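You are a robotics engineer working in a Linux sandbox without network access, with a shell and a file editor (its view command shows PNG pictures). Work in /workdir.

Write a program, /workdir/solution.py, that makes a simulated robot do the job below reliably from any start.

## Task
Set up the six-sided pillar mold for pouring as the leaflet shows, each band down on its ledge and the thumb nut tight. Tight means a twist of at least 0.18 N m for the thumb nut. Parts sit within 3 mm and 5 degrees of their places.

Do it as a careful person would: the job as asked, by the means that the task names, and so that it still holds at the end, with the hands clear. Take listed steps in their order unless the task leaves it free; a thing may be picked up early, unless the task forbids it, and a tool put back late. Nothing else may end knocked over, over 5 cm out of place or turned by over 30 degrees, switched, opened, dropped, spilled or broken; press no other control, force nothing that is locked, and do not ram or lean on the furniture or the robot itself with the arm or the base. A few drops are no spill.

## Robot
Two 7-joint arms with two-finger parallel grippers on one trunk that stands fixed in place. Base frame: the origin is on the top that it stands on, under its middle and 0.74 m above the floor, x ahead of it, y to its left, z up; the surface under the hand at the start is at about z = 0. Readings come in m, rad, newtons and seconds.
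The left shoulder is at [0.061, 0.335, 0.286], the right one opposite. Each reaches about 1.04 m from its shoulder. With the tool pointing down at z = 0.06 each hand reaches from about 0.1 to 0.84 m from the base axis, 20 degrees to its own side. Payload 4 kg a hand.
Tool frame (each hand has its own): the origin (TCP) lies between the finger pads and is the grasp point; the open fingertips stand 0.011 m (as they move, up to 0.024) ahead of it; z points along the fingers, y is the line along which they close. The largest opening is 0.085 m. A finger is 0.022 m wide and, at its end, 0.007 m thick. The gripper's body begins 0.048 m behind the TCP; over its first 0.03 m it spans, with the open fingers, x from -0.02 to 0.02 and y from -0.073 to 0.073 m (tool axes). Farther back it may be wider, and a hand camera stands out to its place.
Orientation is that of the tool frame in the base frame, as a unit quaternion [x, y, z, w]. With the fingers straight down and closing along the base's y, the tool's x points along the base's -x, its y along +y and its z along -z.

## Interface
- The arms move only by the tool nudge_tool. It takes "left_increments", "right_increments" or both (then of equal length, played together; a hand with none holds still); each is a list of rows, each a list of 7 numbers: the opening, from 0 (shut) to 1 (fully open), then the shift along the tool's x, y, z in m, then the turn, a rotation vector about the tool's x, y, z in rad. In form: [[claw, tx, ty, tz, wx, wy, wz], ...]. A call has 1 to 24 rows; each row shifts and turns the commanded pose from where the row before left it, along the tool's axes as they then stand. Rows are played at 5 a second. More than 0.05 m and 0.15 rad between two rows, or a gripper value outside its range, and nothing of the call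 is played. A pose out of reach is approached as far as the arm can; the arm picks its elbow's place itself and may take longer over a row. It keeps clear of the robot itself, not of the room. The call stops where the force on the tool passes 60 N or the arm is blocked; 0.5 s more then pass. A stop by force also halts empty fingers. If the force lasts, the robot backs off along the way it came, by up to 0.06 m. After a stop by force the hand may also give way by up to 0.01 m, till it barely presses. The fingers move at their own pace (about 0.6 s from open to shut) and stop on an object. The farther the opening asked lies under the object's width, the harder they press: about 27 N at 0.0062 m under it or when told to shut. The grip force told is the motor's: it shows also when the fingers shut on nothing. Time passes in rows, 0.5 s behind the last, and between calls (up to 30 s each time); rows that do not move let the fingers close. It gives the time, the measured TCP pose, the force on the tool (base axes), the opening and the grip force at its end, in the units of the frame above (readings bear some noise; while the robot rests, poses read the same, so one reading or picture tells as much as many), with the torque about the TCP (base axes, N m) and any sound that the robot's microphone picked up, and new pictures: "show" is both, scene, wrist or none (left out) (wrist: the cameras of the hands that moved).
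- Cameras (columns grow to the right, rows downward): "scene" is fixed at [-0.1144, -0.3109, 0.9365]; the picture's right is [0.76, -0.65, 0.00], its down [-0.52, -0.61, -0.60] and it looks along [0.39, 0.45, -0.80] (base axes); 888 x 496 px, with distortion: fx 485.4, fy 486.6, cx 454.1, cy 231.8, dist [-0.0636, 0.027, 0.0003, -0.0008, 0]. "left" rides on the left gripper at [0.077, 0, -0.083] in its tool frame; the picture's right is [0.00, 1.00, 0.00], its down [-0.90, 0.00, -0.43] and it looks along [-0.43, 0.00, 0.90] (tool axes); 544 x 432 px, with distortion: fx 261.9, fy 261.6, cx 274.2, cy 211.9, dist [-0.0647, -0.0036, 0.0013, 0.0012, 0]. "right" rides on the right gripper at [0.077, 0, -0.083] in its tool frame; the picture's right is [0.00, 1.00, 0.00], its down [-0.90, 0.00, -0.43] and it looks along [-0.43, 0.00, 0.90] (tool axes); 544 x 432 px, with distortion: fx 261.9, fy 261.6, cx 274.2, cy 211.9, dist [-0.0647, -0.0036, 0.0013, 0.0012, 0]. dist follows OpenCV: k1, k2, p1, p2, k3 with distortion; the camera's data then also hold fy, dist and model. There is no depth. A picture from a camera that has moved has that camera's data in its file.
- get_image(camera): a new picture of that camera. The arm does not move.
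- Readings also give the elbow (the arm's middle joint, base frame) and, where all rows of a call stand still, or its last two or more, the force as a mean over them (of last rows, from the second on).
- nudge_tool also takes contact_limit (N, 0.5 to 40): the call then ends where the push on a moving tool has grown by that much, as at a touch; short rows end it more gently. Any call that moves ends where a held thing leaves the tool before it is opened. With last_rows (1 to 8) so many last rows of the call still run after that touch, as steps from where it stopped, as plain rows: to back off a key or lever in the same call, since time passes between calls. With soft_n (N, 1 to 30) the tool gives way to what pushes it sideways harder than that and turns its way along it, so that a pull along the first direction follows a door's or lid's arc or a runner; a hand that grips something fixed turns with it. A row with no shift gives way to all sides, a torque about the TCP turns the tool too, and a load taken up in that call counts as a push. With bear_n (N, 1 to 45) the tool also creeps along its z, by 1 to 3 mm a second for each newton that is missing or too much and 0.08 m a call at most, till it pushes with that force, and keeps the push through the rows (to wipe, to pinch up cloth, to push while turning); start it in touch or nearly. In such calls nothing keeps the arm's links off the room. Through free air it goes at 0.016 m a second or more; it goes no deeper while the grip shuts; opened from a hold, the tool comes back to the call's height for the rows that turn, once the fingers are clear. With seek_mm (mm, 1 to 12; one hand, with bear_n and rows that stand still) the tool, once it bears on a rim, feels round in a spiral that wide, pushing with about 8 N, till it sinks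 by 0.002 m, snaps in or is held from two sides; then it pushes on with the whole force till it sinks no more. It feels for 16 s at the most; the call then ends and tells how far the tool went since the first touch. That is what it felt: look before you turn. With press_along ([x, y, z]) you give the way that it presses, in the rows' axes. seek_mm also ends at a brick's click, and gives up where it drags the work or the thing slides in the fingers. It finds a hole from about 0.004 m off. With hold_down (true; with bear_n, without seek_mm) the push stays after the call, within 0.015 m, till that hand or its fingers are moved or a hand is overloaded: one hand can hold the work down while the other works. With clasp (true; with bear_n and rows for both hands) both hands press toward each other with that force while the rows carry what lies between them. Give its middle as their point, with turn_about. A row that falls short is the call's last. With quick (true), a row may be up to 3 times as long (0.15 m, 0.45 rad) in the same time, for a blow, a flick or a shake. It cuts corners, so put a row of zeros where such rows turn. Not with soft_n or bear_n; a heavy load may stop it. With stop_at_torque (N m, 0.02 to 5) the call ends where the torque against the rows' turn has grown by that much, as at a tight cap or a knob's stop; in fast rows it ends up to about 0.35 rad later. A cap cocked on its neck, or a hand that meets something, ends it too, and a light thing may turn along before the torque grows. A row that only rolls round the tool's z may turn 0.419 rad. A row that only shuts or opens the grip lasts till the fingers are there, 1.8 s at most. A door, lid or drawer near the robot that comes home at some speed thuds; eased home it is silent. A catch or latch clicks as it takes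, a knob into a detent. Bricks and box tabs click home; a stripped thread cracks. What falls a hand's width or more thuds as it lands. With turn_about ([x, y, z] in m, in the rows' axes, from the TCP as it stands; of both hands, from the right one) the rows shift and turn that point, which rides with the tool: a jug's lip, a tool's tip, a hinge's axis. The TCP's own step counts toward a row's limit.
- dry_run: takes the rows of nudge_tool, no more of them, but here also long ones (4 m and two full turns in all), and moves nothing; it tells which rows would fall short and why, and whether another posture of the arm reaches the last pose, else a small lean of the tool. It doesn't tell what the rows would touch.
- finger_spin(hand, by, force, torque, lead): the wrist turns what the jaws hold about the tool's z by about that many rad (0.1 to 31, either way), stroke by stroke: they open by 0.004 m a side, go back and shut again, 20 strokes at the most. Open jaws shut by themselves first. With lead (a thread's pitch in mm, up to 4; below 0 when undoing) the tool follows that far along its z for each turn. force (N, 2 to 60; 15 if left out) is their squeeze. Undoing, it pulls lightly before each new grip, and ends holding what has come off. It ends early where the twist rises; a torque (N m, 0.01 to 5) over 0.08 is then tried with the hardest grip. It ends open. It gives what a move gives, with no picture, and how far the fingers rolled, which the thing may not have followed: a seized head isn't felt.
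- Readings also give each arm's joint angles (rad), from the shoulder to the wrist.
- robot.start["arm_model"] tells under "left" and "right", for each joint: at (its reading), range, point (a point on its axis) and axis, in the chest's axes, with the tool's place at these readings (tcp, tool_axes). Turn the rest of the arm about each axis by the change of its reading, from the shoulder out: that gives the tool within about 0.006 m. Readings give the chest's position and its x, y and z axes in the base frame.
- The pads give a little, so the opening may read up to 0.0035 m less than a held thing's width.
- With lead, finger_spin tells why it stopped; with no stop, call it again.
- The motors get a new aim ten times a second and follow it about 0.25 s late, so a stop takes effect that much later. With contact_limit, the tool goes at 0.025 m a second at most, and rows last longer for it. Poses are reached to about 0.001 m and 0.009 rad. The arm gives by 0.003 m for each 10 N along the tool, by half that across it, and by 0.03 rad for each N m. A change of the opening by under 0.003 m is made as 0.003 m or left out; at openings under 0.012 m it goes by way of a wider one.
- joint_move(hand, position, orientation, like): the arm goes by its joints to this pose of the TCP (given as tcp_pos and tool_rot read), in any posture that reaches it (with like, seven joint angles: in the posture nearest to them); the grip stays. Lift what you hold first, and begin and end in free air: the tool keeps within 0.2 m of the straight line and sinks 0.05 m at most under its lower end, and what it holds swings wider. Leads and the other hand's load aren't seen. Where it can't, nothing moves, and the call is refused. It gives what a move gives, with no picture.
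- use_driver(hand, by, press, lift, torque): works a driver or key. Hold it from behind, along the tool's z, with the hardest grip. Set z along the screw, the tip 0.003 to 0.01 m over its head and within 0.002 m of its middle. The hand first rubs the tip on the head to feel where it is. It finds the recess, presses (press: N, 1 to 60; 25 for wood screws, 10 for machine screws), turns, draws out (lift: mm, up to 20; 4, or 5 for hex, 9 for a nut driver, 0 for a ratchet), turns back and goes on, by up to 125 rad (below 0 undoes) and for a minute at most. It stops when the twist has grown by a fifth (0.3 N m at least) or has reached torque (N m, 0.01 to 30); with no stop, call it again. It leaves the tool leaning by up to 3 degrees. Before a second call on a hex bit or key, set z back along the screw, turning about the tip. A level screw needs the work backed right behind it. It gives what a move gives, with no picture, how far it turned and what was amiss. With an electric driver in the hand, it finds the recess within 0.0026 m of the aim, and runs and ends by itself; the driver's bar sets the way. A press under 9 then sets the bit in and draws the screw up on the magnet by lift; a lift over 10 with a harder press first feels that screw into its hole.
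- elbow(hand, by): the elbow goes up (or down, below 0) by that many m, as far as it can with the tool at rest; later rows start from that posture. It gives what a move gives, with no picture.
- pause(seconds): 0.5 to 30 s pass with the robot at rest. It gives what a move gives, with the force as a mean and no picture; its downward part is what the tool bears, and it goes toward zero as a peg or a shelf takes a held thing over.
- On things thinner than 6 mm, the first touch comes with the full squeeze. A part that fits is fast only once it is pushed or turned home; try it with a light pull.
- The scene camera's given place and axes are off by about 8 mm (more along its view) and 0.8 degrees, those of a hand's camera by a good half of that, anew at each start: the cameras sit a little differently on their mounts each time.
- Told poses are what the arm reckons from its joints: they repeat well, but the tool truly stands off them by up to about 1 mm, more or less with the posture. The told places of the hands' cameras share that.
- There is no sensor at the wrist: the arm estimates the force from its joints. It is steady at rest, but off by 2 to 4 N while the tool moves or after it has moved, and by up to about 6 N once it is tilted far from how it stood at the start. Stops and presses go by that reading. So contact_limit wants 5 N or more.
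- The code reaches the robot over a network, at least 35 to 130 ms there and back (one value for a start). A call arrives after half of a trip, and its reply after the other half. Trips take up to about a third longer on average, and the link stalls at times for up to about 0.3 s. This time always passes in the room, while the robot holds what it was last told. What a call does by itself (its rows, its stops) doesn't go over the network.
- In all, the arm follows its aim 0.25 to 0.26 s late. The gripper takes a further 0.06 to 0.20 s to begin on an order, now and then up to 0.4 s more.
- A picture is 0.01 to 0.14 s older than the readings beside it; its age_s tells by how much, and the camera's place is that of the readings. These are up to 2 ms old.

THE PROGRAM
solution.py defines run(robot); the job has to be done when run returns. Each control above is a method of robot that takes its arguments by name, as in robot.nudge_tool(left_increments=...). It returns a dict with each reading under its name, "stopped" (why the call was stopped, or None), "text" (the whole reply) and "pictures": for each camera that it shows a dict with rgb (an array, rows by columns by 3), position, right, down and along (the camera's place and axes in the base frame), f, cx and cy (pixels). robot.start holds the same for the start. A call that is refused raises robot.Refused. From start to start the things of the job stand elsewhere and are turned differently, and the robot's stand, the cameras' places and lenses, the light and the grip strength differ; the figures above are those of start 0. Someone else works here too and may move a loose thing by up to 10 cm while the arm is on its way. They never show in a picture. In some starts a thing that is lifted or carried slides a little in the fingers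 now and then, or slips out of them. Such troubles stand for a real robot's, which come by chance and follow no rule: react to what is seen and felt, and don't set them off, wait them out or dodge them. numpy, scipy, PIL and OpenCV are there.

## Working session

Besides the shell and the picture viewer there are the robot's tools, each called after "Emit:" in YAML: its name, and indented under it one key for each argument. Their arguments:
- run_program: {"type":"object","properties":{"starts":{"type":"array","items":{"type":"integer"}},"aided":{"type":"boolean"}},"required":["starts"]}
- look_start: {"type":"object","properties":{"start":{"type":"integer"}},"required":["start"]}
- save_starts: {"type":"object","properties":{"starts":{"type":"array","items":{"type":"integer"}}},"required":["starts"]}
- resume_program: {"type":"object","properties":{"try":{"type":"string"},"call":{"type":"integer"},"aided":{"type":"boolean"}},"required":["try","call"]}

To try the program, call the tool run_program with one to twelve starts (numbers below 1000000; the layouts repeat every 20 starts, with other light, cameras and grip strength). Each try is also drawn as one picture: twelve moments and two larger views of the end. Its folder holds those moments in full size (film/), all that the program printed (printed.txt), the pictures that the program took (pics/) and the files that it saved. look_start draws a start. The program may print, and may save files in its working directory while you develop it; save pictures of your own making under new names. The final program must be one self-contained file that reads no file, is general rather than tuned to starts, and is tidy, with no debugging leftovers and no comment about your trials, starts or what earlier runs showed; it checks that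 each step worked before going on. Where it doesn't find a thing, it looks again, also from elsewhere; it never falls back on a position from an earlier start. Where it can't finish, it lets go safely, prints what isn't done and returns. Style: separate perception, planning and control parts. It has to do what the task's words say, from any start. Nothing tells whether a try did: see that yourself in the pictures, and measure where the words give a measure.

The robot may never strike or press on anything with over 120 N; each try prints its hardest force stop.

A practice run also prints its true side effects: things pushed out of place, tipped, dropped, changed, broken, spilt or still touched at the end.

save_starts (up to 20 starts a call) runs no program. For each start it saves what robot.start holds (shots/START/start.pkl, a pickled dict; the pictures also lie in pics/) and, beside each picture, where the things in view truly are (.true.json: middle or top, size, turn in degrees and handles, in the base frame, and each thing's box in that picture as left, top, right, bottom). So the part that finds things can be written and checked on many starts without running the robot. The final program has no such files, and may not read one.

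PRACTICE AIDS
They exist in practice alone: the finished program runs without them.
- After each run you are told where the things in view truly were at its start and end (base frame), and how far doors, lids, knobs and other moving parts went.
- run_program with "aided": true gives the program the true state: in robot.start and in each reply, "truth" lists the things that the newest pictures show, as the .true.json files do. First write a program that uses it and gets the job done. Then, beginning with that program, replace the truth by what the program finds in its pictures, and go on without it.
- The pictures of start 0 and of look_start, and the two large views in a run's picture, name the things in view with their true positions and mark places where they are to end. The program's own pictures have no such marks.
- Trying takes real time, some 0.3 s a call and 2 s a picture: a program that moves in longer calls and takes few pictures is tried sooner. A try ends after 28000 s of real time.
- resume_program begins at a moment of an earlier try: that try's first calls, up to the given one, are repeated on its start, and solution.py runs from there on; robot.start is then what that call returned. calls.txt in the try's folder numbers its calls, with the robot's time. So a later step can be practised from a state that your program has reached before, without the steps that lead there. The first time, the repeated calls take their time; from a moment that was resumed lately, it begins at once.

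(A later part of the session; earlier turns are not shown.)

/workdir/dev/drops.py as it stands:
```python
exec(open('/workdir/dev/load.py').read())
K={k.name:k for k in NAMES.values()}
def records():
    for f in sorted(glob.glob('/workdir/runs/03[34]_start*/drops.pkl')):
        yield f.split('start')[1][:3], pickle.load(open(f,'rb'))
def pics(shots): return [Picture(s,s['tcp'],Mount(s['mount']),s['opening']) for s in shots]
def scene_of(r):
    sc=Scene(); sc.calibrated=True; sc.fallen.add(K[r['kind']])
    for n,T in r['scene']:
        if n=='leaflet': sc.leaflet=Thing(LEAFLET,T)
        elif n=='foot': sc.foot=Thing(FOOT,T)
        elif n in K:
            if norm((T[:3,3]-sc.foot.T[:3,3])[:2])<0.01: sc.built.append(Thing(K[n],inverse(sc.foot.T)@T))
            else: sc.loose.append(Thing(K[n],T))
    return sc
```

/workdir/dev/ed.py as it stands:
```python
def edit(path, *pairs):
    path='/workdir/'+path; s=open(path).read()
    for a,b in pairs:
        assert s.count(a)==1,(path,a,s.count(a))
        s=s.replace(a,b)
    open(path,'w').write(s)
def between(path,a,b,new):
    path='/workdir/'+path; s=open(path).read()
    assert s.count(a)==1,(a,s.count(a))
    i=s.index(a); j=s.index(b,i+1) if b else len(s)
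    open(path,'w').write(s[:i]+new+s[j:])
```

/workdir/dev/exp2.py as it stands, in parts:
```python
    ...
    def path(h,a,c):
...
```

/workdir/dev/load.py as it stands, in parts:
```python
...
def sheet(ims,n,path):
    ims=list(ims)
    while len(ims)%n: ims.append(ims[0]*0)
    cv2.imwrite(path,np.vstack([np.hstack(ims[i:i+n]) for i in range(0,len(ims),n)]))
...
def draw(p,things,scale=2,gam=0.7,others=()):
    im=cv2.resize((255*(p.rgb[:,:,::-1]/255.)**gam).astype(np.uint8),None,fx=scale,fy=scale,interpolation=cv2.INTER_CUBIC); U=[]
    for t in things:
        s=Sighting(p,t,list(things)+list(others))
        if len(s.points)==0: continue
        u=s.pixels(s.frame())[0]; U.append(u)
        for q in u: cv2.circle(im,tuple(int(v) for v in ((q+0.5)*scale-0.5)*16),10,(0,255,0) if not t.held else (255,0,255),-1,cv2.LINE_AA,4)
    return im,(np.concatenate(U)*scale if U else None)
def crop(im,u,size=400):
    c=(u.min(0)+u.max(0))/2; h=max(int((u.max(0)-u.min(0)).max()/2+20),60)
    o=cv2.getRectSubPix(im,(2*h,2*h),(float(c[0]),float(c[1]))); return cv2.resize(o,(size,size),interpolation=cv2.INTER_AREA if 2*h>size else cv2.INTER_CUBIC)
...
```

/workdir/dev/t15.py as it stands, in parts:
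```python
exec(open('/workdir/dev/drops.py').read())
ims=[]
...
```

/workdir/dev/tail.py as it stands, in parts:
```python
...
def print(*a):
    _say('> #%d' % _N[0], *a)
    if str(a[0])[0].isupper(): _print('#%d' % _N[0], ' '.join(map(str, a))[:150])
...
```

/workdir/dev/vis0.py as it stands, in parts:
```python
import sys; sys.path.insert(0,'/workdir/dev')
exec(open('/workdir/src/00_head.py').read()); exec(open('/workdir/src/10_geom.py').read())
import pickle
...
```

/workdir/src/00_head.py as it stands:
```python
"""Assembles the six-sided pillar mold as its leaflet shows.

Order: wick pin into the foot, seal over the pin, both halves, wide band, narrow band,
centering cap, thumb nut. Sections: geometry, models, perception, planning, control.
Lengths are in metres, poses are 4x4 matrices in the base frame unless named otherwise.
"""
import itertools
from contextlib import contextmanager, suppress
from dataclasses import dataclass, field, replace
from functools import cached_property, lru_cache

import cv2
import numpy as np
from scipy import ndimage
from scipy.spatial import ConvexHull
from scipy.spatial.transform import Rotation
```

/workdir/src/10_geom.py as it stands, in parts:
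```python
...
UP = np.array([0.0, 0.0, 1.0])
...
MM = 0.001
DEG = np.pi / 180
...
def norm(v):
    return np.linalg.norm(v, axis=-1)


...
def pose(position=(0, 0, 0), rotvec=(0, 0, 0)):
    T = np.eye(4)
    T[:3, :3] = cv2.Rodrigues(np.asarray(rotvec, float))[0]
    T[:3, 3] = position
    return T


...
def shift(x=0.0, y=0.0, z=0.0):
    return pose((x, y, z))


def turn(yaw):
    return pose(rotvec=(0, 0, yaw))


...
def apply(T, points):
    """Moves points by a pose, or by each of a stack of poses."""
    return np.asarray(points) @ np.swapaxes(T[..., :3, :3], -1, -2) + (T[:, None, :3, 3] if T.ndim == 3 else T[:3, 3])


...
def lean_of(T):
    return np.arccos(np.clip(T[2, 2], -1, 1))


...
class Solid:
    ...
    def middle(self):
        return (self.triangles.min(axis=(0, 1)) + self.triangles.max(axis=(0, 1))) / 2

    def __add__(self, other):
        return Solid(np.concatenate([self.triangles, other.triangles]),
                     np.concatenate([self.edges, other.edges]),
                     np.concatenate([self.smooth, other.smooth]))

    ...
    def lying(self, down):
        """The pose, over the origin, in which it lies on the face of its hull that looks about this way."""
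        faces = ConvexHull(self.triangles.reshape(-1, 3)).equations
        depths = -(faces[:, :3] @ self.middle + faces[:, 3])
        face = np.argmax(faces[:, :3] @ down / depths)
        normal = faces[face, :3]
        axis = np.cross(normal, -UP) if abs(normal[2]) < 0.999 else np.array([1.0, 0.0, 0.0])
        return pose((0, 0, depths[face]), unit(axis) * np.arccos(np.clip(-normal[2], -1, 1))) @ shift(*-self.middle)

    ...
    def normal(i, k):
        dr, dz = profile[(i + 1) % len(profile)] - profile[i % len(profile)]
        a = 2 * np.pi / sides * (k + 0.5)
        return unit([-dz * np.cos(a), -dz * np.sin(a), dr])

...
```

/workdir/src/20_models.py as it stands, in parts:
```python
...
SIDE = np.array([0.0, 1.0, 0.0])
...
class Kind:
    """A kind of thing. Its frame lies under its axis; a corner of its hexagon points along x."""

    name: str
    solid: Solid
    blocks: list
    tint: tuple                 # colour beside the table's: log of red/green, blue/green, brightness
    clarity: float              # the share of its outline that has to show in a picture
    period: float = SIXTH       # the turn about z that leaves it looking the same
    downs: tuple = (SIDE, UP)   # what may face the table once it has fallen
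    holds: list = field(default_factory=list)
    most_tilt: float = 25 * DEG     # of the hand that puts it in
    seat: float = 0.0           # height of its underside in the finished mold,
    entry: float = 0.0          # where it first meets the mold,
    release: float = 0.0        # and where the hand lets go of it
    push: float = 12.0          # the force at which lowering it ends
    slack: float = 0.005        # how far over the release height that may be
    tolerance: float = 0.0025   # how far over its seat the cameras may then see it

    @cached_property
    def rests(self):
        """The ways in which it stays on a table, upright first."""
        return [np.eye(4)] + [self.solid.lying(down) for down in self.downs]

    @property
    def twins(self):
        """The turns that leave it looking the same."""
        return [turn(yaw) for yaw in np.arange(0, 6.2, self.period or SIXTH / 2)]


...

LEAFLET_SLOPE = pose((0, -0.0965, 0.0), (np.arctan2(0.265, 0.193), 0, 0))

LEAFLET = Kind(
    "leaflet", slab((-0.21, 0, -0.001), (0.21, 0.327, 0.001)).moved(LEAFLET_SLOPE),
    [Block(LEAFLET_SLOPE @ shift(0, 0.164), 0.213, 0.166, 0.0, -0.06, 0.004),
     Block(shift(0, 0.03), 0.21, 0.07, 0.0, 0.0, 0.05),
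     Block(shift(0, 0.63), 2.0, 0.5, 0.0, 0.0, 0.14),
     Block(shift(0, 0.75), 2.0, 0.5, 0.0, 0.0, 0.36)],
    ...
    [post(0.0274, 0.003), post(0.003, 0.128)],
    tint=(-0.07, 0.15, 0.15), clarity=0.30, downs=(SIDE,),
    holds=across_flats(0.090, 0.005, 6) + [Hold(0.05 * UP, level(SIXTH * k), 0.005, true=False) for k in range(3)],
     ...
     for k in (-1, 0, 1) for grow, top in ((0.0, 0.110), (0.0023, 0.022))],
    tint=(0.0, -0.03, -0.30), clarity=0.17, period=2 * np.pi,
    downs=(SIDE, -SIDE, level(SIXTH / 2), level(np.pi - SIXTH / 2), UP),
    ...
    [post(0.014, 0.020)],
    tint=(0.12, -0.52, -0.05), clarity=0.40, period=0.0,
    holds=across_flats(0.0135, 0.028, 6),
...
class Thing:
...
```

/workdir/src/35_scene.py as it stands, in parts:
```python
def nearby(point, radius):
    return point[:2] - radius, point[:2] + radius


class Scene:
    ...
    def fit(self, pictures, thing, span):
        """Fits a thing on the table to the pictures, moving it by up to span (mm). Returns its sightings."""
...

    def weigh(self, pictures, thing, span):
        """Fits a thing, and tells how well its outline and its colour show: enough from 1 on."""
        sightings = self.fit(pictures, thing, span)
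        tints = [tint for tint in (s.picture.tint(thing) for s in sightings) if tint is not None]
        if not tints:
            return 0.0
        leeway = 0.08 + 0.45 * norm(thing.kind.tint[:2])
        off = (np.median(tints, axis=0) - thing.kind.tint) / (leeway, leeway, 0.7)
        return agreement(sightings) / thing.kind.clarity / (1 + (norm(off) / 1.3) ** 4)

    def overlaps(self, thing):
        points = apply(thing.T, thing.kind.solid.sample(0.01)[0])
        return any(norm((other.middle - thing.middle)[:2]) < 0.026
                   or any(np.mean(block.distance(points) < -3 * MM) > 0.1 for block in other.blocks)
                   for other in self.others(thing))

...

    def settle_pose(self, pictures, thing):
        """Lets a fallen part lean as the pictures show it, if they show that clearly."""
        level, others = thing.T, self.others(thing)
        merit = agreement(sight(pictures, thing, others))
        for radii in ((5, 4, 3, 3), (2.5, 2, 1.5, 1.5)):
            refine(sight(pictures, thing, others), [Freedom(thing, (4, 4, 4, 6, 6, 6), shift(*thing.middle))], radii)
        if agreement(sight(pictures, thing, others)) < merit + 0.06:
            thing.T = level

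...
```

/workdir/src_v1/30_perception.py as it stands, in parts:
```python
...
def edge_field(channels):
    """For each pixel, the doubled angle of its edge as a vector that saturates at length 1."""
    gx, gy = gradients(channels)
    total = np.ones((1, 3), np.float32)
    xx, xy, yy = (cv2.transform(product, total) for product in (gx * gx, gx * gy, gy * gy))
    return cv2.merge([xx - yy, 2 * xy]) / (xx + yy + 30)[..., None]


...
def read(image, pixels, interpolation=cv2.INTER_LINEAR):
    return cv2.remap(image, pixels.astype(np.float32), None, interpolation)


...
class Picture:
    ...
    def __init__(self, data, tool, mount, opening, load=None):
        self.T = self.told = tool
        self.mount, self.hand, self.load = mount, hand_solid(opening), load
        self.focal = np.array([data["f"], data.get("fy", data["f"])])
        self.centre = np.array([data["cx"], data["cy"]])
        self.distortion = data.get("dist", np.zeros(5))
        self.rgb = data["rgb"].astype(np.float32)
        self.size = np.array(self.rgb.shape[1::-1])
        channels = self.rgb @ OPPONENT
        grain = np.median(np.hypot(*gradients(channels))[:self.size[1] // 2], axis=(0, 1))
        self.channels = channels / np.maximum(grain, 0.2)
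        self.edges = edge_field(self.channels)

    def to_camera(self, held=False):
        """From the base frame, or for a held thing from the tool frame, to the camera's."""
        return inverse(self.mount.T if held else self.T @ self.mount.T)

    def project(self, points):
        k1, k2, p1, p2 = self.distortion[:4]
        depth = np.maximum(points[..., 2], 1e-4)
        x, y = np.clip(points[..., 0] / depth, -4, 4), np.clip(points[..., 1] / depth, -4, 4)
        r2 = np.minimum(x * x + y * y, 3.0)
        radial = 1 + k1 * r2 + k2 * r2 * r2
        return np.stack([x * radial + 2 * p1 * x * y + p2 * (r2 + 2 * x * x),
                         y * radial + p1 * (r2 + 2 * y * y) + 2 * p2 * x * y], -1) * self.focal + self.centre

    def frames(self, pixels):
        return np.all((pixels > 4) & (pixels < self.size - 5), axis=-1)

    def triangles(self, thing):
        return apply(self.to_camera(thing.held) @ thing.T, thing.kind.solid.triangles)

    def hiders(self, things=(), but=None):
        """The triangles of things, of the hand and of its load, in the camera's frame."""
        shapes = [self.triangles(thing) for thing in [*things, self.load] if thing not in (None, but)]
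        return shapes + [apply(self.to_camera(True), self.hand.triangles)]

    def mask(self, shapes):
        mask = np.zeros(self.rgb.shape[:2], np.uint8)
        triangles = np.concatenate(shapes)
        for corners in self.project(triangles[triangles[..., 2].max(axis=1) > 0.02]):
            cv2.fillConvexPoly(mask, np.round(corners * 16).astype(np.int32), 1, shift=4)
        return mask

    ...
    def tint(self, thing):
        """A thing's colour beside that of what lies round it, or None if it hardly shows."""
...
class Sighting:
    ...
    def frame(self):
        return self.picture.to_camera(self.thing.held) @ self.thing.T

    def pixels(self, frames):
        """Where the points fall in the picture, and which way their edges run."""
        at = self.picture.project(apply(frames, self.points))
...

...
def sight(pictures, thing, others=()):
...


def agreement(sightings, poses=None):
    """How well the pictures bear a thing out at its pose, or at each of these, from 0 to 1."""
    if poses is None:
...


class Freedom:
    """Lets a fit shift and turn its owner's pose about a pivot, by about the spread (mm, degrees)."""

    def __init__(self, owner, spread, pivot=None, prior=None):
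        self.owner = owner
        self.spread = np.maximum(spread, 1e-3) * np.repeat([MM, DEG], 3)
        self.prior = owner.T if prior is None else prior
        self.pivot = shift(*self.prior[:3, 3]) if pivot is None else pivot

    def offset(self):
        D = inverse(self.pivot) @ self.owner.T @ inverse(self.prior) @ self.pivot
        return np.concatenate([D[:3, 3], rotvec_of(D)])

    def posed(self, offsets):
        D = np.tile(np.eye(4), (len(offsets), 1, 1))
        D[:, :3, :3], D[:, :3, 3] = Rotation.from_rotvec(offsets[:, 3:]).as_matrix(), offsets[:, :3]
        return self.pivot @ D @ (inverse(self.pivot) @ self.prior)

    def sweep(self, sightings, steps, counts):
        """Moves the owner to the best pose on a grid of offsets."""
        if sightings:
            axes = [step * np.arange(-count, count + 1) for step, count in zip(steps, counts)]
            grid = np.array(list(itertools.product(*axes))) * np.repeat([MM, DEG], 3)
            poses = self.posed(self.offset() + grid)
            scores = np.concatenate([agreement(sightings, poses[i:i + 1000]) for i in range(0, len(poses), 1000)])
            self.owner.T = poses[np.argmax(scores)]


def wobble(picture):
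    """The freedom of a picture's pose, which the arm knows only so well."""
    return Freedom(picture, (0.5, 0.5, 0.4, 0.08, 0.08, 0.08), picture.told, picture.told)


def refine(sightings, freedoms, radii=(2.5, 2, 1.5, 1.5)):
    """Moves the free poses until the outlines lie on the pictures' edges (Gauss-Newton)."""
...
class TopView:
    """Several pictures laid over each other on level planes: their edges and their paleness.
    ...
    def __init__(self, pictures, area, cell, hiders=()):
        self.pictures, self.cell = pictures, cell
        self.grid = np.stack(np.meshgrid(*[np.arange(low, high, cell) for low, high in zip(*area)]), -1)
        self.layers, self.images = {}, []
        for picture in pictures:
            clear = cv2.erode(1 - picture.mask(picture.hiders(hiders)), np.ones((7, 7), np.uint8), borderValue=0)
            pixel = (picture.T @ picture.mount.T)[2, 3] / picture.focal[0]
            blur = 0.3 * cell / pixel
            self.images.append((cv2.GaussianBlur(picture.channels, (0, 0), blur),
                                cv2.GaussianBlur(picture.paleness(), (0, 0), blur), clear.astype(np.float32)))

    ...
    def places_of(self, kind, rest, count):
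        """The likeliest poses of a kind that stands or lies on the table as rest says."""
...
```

View /workdir/dev/o.png

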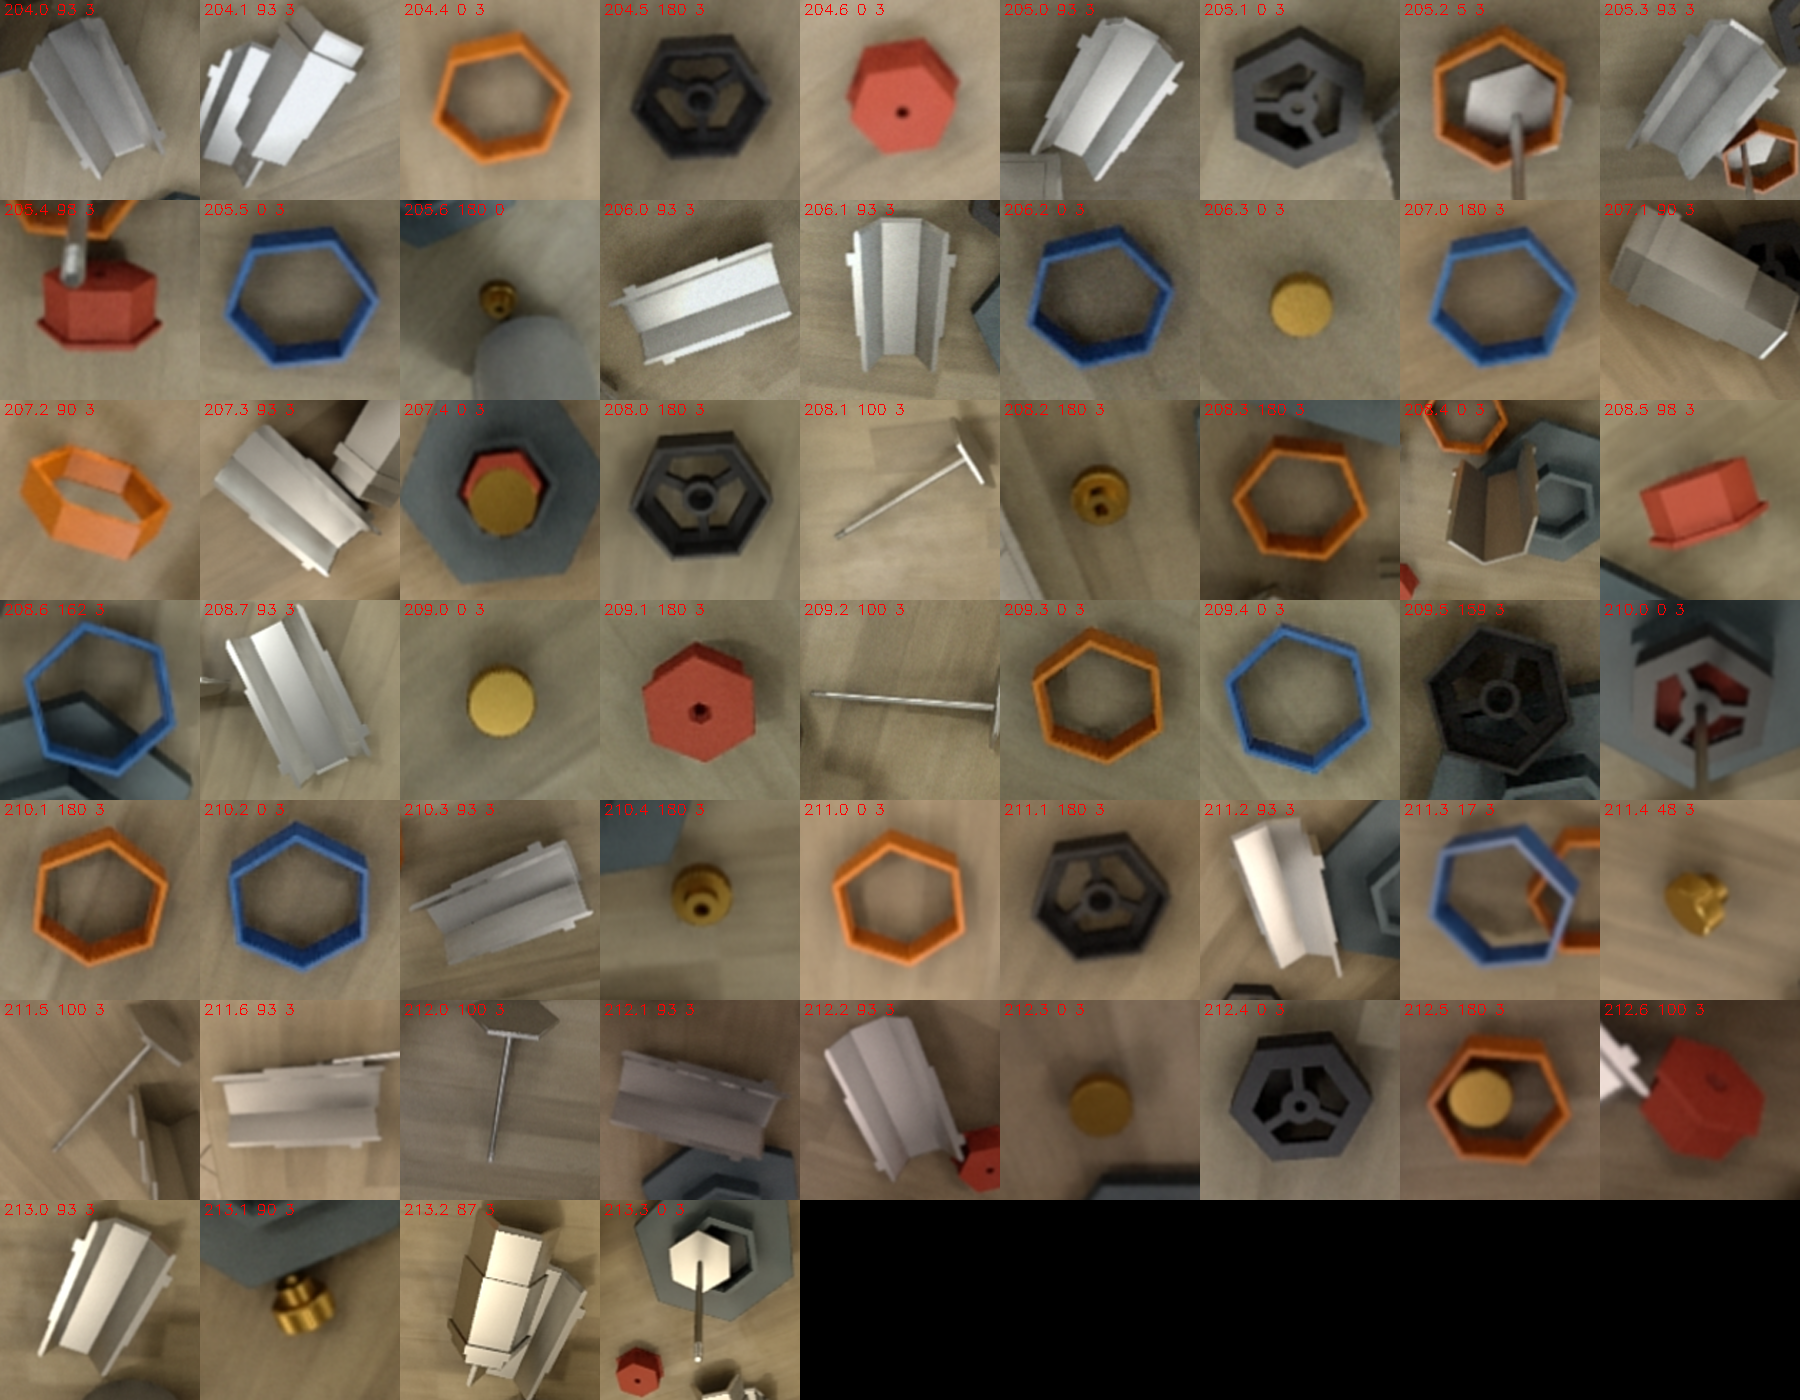

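```bash
cd /workdir; python - <<'E'
exec(open('dev/ed.py').read())
edit('src/00_head.py',('import itertools\n','import copy\nimport itertools\n'))
edit('src/30_perception.py',
('''        self.edges = edge_field(self.channels)

''','''        self.edges = edge_field(self.channels)
        self.known = np.zeros(self.rgb.shape[:2], np.uint8)     # where edges are wiped out

    def without(self, things):
        """The same picture with the edges of these things wiped out."""
        bare = copy.copy(self)
        bare.known = self.mask(self.hiders(thing for thing in things if thing.kind is LEAFLET))
        for s in (Sighting(self, thing, things) for thing in things):
            for x, y in np.round(s.pixels(s.frame())[0]).astype(int):
                cv2.circle(bare.known, (x, y), 2, 1, -1)
        bare.edges = self.edges * (1 - bare.known[..., None])
        return bare

    def blurred(self, width):
        """The same picture with edges that are felt from farther off."""
        soft = copy.copy(self)
        soft.edges = cv2.GaussianBlur(self.edges, (0, 0), width)
        return soft

'''),
('''            clear = cv2.erode(1 - picture.mask(picture.hiders(hiders)), np.ones((7, 7), np.uint8), borderValue=0)
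''','''            clear = cv2.erode(1 - picture.mask(picture.hiders(hiders)), np.ones((7, 7), np.uint8), borderValue=0)
            clear &= 1 - picture.known
'''),
('''

def wobble(picture):''','''
    def climb(self, sightings, draws):
        """Moves the owner to the best of many poses, scattered by the spread, that are not sunk into the table."""
        if sightings:
            poses = self.posed(self.offset() + np.pad(draws, ((1, 0), (0, 0))) * self.spread)
            poses[:, 2, 3] -= np.minimum(apply(poses, self.owner.kind.solid.corners)[..., 2].min(axis=1), 0)
            self.owner.T = poses[np.argmax(agreement(sightings, poses))]


def wobble(picture):'''),
('''class Freedom:
''','''def evidence(sightings):
    """Grows with each piece of outline that shows, and shrinks with each that should show but does not."""
    return (agreement(sightings) - 0.2) * sum(s.weights.sum() for s in sightings)


class Freedom:
'''))
edit('src/10_geom.py',
('''    def __add__(self, other):''','''    @cached_property
    def corners(self):
        points = self.triangles.reshape(-1, 3)
        return points[ConvexHull(points).vertices]

    def __add__(self, other):'''),
('ConvexHull(self.triangles.reshape(-1, 3)).equations','ConvexHull(self.corners).equations'))
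edit('src/35_scene.py',
('''    def settle_pose(self, pictures, thing):''','''    def lean(self, pictures, thing):
        """Fits a part that may lean on something in any way. Returns its sightings."""
        others, random = self.others(thing), np.random.default_rng(0)
        for width, scale in ((3.0, 1.0), (2.0, 0.6), (1.2, 0.3), (0.6, 0.15)):
            sightings = sight([picture.blurred(width) for picture in pictures], thing, others)
            for _ in range(3):
                freedom = Freedom(thing, scale * np.array([4, 4, 4, 9, 9, 6]), shift(*thing.middle))
                freedom.climb(sightings, random.normal(size=(250, 6)) * random.uniform(0.2, 1, (250, 1)))
        sightings = sight(pictures, thing, others)
        refine(sightings, [Freedom(thing, (2, 2, 2, 3, 3, 3), shift(*thing.middle))])
        return sightings

    def find_fallen(self, pictures, kind, area=TABLE):
        """Adds a part that may stand, lie or lean in any way. Returns it, or None."""
        pictures = [picture.without(self.things) for picture in pictures]
        view = TopView(pictures, area, 0.002, self.screens)

        def ranked(things, fit):
            merits = [evidence(fit(thing)) * self.likeness(pictures, thing) for thing in things]
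            return sorted(zip(merits, things), key=lambda option: -option[0])

        def level(thing):
            return self.fit(pictures, thing, 4)

        options = ranked([Thing(kind, T) for rest in kind.rests for T in view.places_of(kind, rest, 3)], level)
        if not options:
            return None
        best = options[0][1]
        round_about = shift(*best.middle[:2]) @ turn(np.pi) @ shift(*-best.middle[:2]) @ best.T
        options = sorted(options + ranked([Thing(kind, round_about)], level), key=lambda option: -option[0])
        leaning = ranked([Thing(kind, thing.T) for _, thing in options[:6]], lambda thing: self.lean(pictures, thing))
        _, best = leaning[0] if leaning[0][0] > 1.2 * options[0][0] else options[0]
        self.dbg = options[0][0], leaning[0][0], agreement(sight(pictures, best, self.others(best))), self.likeness(pictures, best)
        self.loose.append(best)
        return best

    def settle_pose(self, pictures, thing):'''))
between('src/35_scene.py','    def weigh(self','    def overlaps(','''    def likeness(self, pictures, thing):
        """How well the colour at a thing's place fits it, from 0 to 1."""
        tints = [tint for tint in (picture.tint(thing) for picture in pictures) if tint is not None]
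        if not tints:
            return 0.0
        leeway = 0.08 + 0.45 * norm(thing.kind.tints[0][:2])
        off = (np.median(tints, axis=0) - thing.kind.tints) / (leeway, leeway, 0.7)
        return 1 / (1 + (norm(off).min() / 1.3) ** 4)

    def weigh(self, pictures, thing, span):
        """Fits a thing, and tells how well its outline and its colour show: enough from 1 on."""
        sightings = self.fit(pictures, thing, span)
        return agreement(sightings) / thing.kind.clarity * self.likeness([s.picture for s in sightings], thing)

''')
import re
s=open('src/20_models.py').read()
s=s.replace("    tint: tuple                 # colour beside","    tints: list                 # colours beside")
s=s.replace("tint=(-0.07, 0.15, 0.15)","tints=METAL").replace("tint=(0.0, -0.03, -0.30)","tints=METAL")
s=re.sub(r"tint=(\([^)]*\))",r"tints=[\1]",s)
s=s.replace("LEAFLET_SLOPE = pose(","METAL = [(-0.07, 0.15, 0.15), (0.0, -0.03, -0.30)]     # as it mirrors the ceiling, and the table\nLEAFLET_SLOPE = pose(")
s=s.replace("clarity=0.40, period=0.0,","clarity=0.40, period=0.0, downs=(SIDE, SIDE - UP, UP),")
open('src/20_models.py','w').write(s)
E
cat > dev/t16.py <<'E'
exec(open('/workdir/dev/drops.py').read())
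import multiprocessing as mp
def job(a):
    n,R=a; est=[]; out=[]; ims=[]
    for i,r in enumerate(R):
        if not r['truth']: continue
        k=K[r['kind']]; c=np.array(r['truth']['centre'])
        sc=scene_of(r); sc.loose+=est; t0=time.time()
        use=len(sys.argv)<2 or any(f'{n}.{i}'.startswith(x) or x==k.name for x in sys.argv[1:])
        if not use:
            if (n,i) in OLD: est.append(Thing(k,OLD[n,i]))
            continue
        ps=pics(r['wide'][:4]); msg=''
        for stage in range(2):
            t=sc.find_fallen(ps,k,nearby(r['point'],0.25) if stage==0 else nearby(t.middle,0.09))
            if not t: msg+=' none'; break
            sc.loose.remove(t); e=norm(t.middle-c)/MM
            msg+=' | err %5.1f tilt %3.0f %s'%(e,lean_of(t.T)/DEG,np.round(sc.dbg,2))
            if stage==1 or not r['close']: break
            if e>40: t.T=shift(*(c-t.middle))@t.T
            ps=pics(r['close'])
        dt=abs(lean_of(t.T)/DEG-r['truth']['tilt']) if t else 99
        if t and 'band' in k.name: dt=min(dt,abs(180-lean_of(t.T)/DEG-r['truth']['tilt']))
        ok=t and e<3.5 and dt<5
        print(f"{n}.{i} {k.name:13s} {r['truth']['tilt']:3d} {'ok ' if ok else 'BAD'}{msg} {time.time()-t0:.0f}s",flush=True)
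        if t:
            est.append(t); out.append(((n,i),t.T))
            if not ok:
                for p in ps[:2]:
                    im,u=draw(p,[t],2)
                    if u is not None: o=crop(im,u,300); cv2.putText(o,f'{n}.{i}',(3,14),0,0.5,(0,0,255),1); ims.append(o)
    return out,ims
import os
OLD=pickle.load(open('/workdir/dev/est.pkl','rb')) if os.path.exists('/workdir/dev/est.pkl') else {}
cv2.setNumThreads(1)
with mp.get_context('fork').Pool(2) as P: res=P.map(job,list(records()),1)
OLD.update(dict(x for o,_ in res for x in o)); pickle.dump(OLD,open('/workdir/dev/est.pkl','wb'))
ims=[x for _,m in res for x in m]
if ims: sheet(ims,6,'/workdir/dev/o.png')
E
export OMP_NUM_THREADS=1; timeout 575 python dev/t16.py > dev/d1.txt 2>&1; sort dev/d1.txt
```

```text
204.0 mold half      93 ok  | err   1.2 tilt  93 [301.77 302.11   0.61   1.  ] | err   0.4 tilt  93 [343.09 343.76   0.62   1.  ] 40s
204.1 mold half      93 ok  | err   1.1 tilt  92 [ 32.98 135.73   0.36   1.  ] | err   0.4 tilt  92 [ 41.39 228.09   0.47   1.  ] 39s
204.4 narrow band     0 ok  | err   1.7 tilt   0 [274.97 275.12   0.78   1.  ] | err   0.2 tilt   0 [474.09 476.19   0.84   1.  ] 7s
204.5 centering cap 180 ok  | err   0.5 tilt 180 [288.7  287.82   0.54   0.98] | err   0.6 tilt 180 [296.9  304.55   0.56   0.98] 9s
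204.6 seal            0 ok  | err   0.9 tilt   0 [255.59 256.25   0.82   1.  ] | err   0.8 tilt   0 [252.6  252.6    0.81   1.  ] 9s
205.0 mold half      93 ok  | err   1.2 tilt  93 [258.51 258.64   0.52   1.  ] | err   0.8 tilt  93 [337.84 339.13   0.59   1.  ] 41s
205.1 centering cap   0 ok  | err   1.2 tilt   0 [226.7  230.46   0.57   1.  ] | err   1.0 tilt   0 [205.43 209.2    0.58   1.  ] 9s
205.2 narrow band     5 ok  | err   2.3 tilt   0 [293.44 333.57   0.66   0.98] | err   2.2 tilt   0 [316.93 374.12   0.68   1.  ] 7s
205.3 mold half      93 ok  | err   1.0 tilt  93 [203.16 204.22   0.48   1.  ] | err   0.5 tilt  93 [279.54 279.83   0.54   1.  ] 38s
205.4 seal           98 ok  | err   0.7 tilt  98 [61.04 63.09  0.47  0.97] | err   0.6 tilt  98 [122.57 118.29   0.56   0.99] 9s
205.5 wide band       0 ok  | err   0.6 tilt   0 [496.14 497.52   0.82   1.  ] | err   0.4 tilt   0 [528.42 532.15   0.85   1.  ] 7s
205.6 thumb nut     180 BAD | err   4.1 tilt  55 [31.52 38.2   0.53  0.59] 5s
206.0 mold half      93 ok  | err   1.1 tilt  93 [101.67 107.47   0.36   1.  ] | err   0.3 tilt  93 [263.16 267.24   0.54   1.  ] 37s
206.1 mold half      93 ok  | err   0.9 tilt  93 [290.04 293.89   0.57   1.  ] | err   0.4 tilt  93 [344.28 344.27   0.6    1.  ] 41s
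206.2 wide band       0 ok  | err   0.6 tilt   0 [454.69 456.53   0.79   1.  ] | err   0.4 tilt   0 [480.12 482.9    0.8    1.  ] 8s
206.3 thumb nut       0 ok  | err   0.2 tilt   0 [124.58 126.56   0.79   0.99] | err   0.3 tilt   0 [123.24 122.47   0.78   1.  ] 8s
207.0 wide band     180 ok  | err   1.4 tilt   0 [231.39 231.93   0.79   1.  ] | err   0.8 tilt   0 [493.58 500.42   0.84   0.99] 7s
207.1 mold half      90 ok  | err   2.2 tilt  89 [ -1.24 100.85   0.37   0.99] | err   1.1 tilt  90 [ 16.02 213.32   0.44   1.  ] 39s
207.2 narrow band    90 ok  | err   1.6 tilt  90 [207.48 212.42   0.72   0.92] | err   1.4 tilt  90 [256.5  258.48   0.75   0.96] 7s
207.3 mold half      93 ok  | err   0.6 tilt  93 [289.82 291.8    0.55   1.  ] | err   0.4 tilt  93 [330.49 355.48   0.6    1.  ] 41s
207.4 thumb nut       0 BAD | err 319.3 tilt  95 [0.64 0.98 0.28 0.13] | err 140.0 tilt   0 [-0.   -0.    0.    0.09] 6s
208.0 centering cap 180 ok  | err   1.1 tilt 180 [365.76 371.37   0.63   0.98] | err   0.8 tilt 180 [386.49 389.45   0.65   0.98] 10s
208.1 wick pin      100 ok  | err   0.7 tilt 100 [145.13 143.67   0.6    1.  ] | err   1.5 tilt 100 [165.27 172.5    0.64   0.94] 12s
208.2 thumb nut     180 ok  | err   0.2 tilt 180 [64.47 66.25  0.58  0.85] | err   0.1 tilt 180 [54.63 53.96  0.62  0.65] 8s
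208.3 narrow band   180 ok  | err   0.6 tilt   0 [409.76 416.28   0.8    1.  ] | err   0.3 tilt   0 [448.24 447.54   0.83   1.  ] 7s
208.4 mold half       0 ok  | err  14.9 tilt   1 [-22.71  64.62   0.29   0.98] | err   0.8 tilt   0 [  1.66 168.79   0.42   0.98] 40s
208.5 seal           98 ok  | err   0.5 tilt  98 [158.18 152.33   0.65   1.  ] | err   0.8 tilt  98 [161.7  159.74   0.66   0.98] 10s
208.6 wide band     162 ok  | err   0.6 tilt  19 [337.94 452.25   0.78   0.99] | err   0.7 tilt  18 [293.12 465.16   0.8    0.99] 7s
208.7 mold half      93 ok  | err   1.1 tilt  93 [331.74 345.06   0.67   1.  ] | err   0.3 tilt  93 [423.56 434.23   0.71   1.  ] 40s
209.0 thumb nut       0 ok  | err   0.8 tilt   0 [137.73 139.84   0.86   0.99] | err   0.8 tilt   0 [139.89 142.16   0.85   1.  ] 8s
209.1 seal          180 ok  | err   0.5 tilt   0 [173.91 182.79   0.65   1.  ] | err   0.3 tilt 180 [189.23 191.08   0.8    1.  ] 9s
209.2 wick pin      100 ok  | err   1.1 tilt 100 [116.54 120.56   0.5    1.  ] | err   1.3 tilt 100 [173.39 176.5    0.59   0.99] 12s
209.3 narrow band     0 ok  | err   0.5 tilt   0 [370.24 372.26   0.8    0.98] | err   0.5 tilt   0 [474.71 475.79   0.85   1.  ] 8s
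209.4 wide band       0 ok  | err   0.4 tilt   0 [493.11 495.64   0.85   1.  ] | err   0.5 tilt   0 [524.87 527.74   0.87   0.99] 8s
209.5 centering cap 159 ok  | err   0.7 tilt 159 [ 33.51 155.34   0.38   0.98] | err   0.6 tilt 159 [  8.33 177.56   0.42   0.87] 9s
210.0 centering cap   0 BAD | err 259.4 tilt 180 [0.15 0.03 0.21 0.03] | err  41.3 tilt 176 [-1.19  0.07  0.2   0.27] 7s
210.1 narrow band   180 ok  | err   0.6 tilt   0 [458.84 460.22   0.84   1.  ] | err   0.3 tilt   0 [484.69 485.18   0.86   1.  ] 7s
210.2 wide band       0 ok  | err   0.6 tilt   0 [512.21 512.16   0.85   1.  ] | err   0.7 tilt   0 [544.3  544.74   0.86   1.  ] 8s
210.3 mold half      93 ok  | err   0.9 tilt  93 [292.81 294.02   0.62   1.  ] | err   0.9 tilt  93 [307.61 312.62   0.56   1.  ] 40s
210.4 thumb nut     180 ok  | err   0.8 tilt 180 [74.83 75.42  0.62  0.85] | err   1.0 tilt 180 [96.32 96.59  0.68  0.95] 8s
211.0 narrow band     0 ok  | err   0.9 tilt   0 [461.02 460.65   0.85   0.98] | err   0.5 tilt   0 [491.61 492.6    0.86   1.  ] 7s
211.1 centering cap 180 ok  | err   0.6 tilt 180 [320.44 321.14   0.59   0.94] | err   0.6 tilt 180 [341.6  338.16   0.6    0.98] 10s
211.2 mold half      93 ok  | err   1.2 tilt  93 [126.21 294.92   0.58   0.99] | err   1.1 tilt  93 [ 96.15 314.42   0.55   1.  ] 41s
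211.3 wide band      17 ok  | err   1.8 tilt  17 [258.13 372.5    0.7    0.99] | err   1.1 tilt  17 [277.94 421.54   0.74   0.99] 8s
211.4 thumb nut      48 BAD | err   3.0 tilt   0 [106.98 113.01   0.71   0.99] | err   2.9 tilt   0 [82.83 88.18  0.61  0.96] 8s
211.5 wick pin      100 ok  | err   0.2 tilt 100 [146.12 148.82   0.59   1.  ] | err   0.8 tilt 100 [172.04 174.77   0.66   0.97] 12s
211.6 mold half      93 ok  | err   0.8 tilt  93 [247.5  250.01   0.66   1.  ] | err   0.6 tilt  93 [350.29 358.23   0.62   1.  ] 39s
212.0 wick pin      100 ok  | err   0.2 tilt 100 [130.2  132.84   0.56   1.  ] | err   0.7 tilt 100 [178.55 180.61   0.64   0.95] 12s
212.1 mold half      93 ok  | err   2.3 tilt  93 [331.54 335.33   0.6    1.  ] | err   1.5 tilt  93 [339.   343.01   0.6    0.99] 40s
212.2 mold half      93 ok  | err   1.2 tilt  93 [219.33 223.08   0.51   0.99] | err   0.8 tilt  93 [247.53 252.93   0.52   0.92] 40s
212.3 thumb nut       0 ok  | err   0.1 tilt   0 [134.47 135.04   0.84   0.98] | err   0.5 tilt   0 [128.89 130.53   0.82   0.98] 7s
212.4 centering cap   0 ok  | err   0.9 tilt   0 [222.7  221.56   0.59   0.97] | err   0.6 tilt   0 [253.28 252.67   0.63   1.  ] 9s
212.5 narrow band   180 ok  | err   0.4 tilt   0 [380.04 388.21   0.74   1.  ] | err   1.2 tilt   0 [417.22 417.08   0.78   1.  ] 7s
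212.6 seal          100 ok  | err   0.7 tilt  10 [ 60.18 102.93   0.44   0.99] | err   0.8 tilt  99 [ 68.89 120.4    0.54   0.97] 9s
213.0 mold half      93 ok  | err   0.9 tilt  93 [391.84 393.32   0.73   1.  ] | err   0.3 tilt  93 [401.1  405.53   0.68   1.  ] 40s
213.1 thumb nut      90 BAD | err   6.6 tilt  36 [38.16 46.84  0.44  0.98] | err   4.8 tilt   0 [32.69 33.49  0.39  0.83] 7s
213.2 mold half      87 ok  | err   0.9 tilt  88 [ 47.31 104.32   0.36   1.  ] | err   0.9 tilt  87 [ 88.07 209.09   0.45   1.  ] 40s
213.3 wick pin        0 BAD | err 170.0 tilt   7 [48.77 62.77  0.35  1.  ] | err  99.4 tilt 100 [-16.89 -15.91   0.14   0.97] 13s
```

```bash
cd /workdir; cat > dev/t17.py <<'E'
exec(open('/workdir/dev/drops.py').read())
ims=[]
for n,R in records():
    for i,r in enumerate(R):
        if f'{n}.{i}' not in sys.argv[1:]: continue
        k=K[r['kind']]; c=np.array(r['truth']['centre']); sc=scene_of(r); ps=pics(r['close'] or r['wide'])
        bare=[p.without(sc.things) for p in ps]
        rest=min(k.rests,key=lambda T:abs(lean_of(T)/DEG-r['truth']['tilt'])); print([round(lean_of(T)/DEG) for T in k.rests])
        best=None
        for yaw in np.arange(24)*15*DEG:
            t=Thing(k,shift(*c[:2])@turn(yaw)@rest); e=evidence(sc.fit(bare,t,3))
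            if not best or e>best[0]: best=e,t
        e,t=best; print(n,i,e,agreement(sight(bare,t)),t.middle-c, sc.likeness(ps,t))
        for p in ps[:3]:
            u=p.project(apply(p.to_camera(),c))
            for th in ([],[t]):
                im,_=draw(p,th,5); ims.append(cv2.getRectSubPix(im,(300,300),(float(u[0]*5),float(u[1]*5))))
sheet(ims,6,'/workdir/dev/o.png')
E
OMP_NUM_THREADS=1 python dev/t17.py 211.4 213.1 210.4 208.2
```

```text
[0, 90, 56, 180]
208 2 83.94895111697728 0.6162687922323044 [-0.  0. -0.] 0.6501439233628827
[0, 90, 56, 180]
210 4 100.83218078722136 0.6805427017364576 [-0.001  0.001 -0.   ] 0.9560025047951636
[0, 90, 56, 180]
211 4 77.62233464324271 0.6211846320878828 [0.001 0.001 0.   ] 0.9462689498364707
[0, 90, 56, 180]
213 1 31.70285556089039 0.37870451323152676 [ 0.  0. -0.] 0.6526403849526194
```

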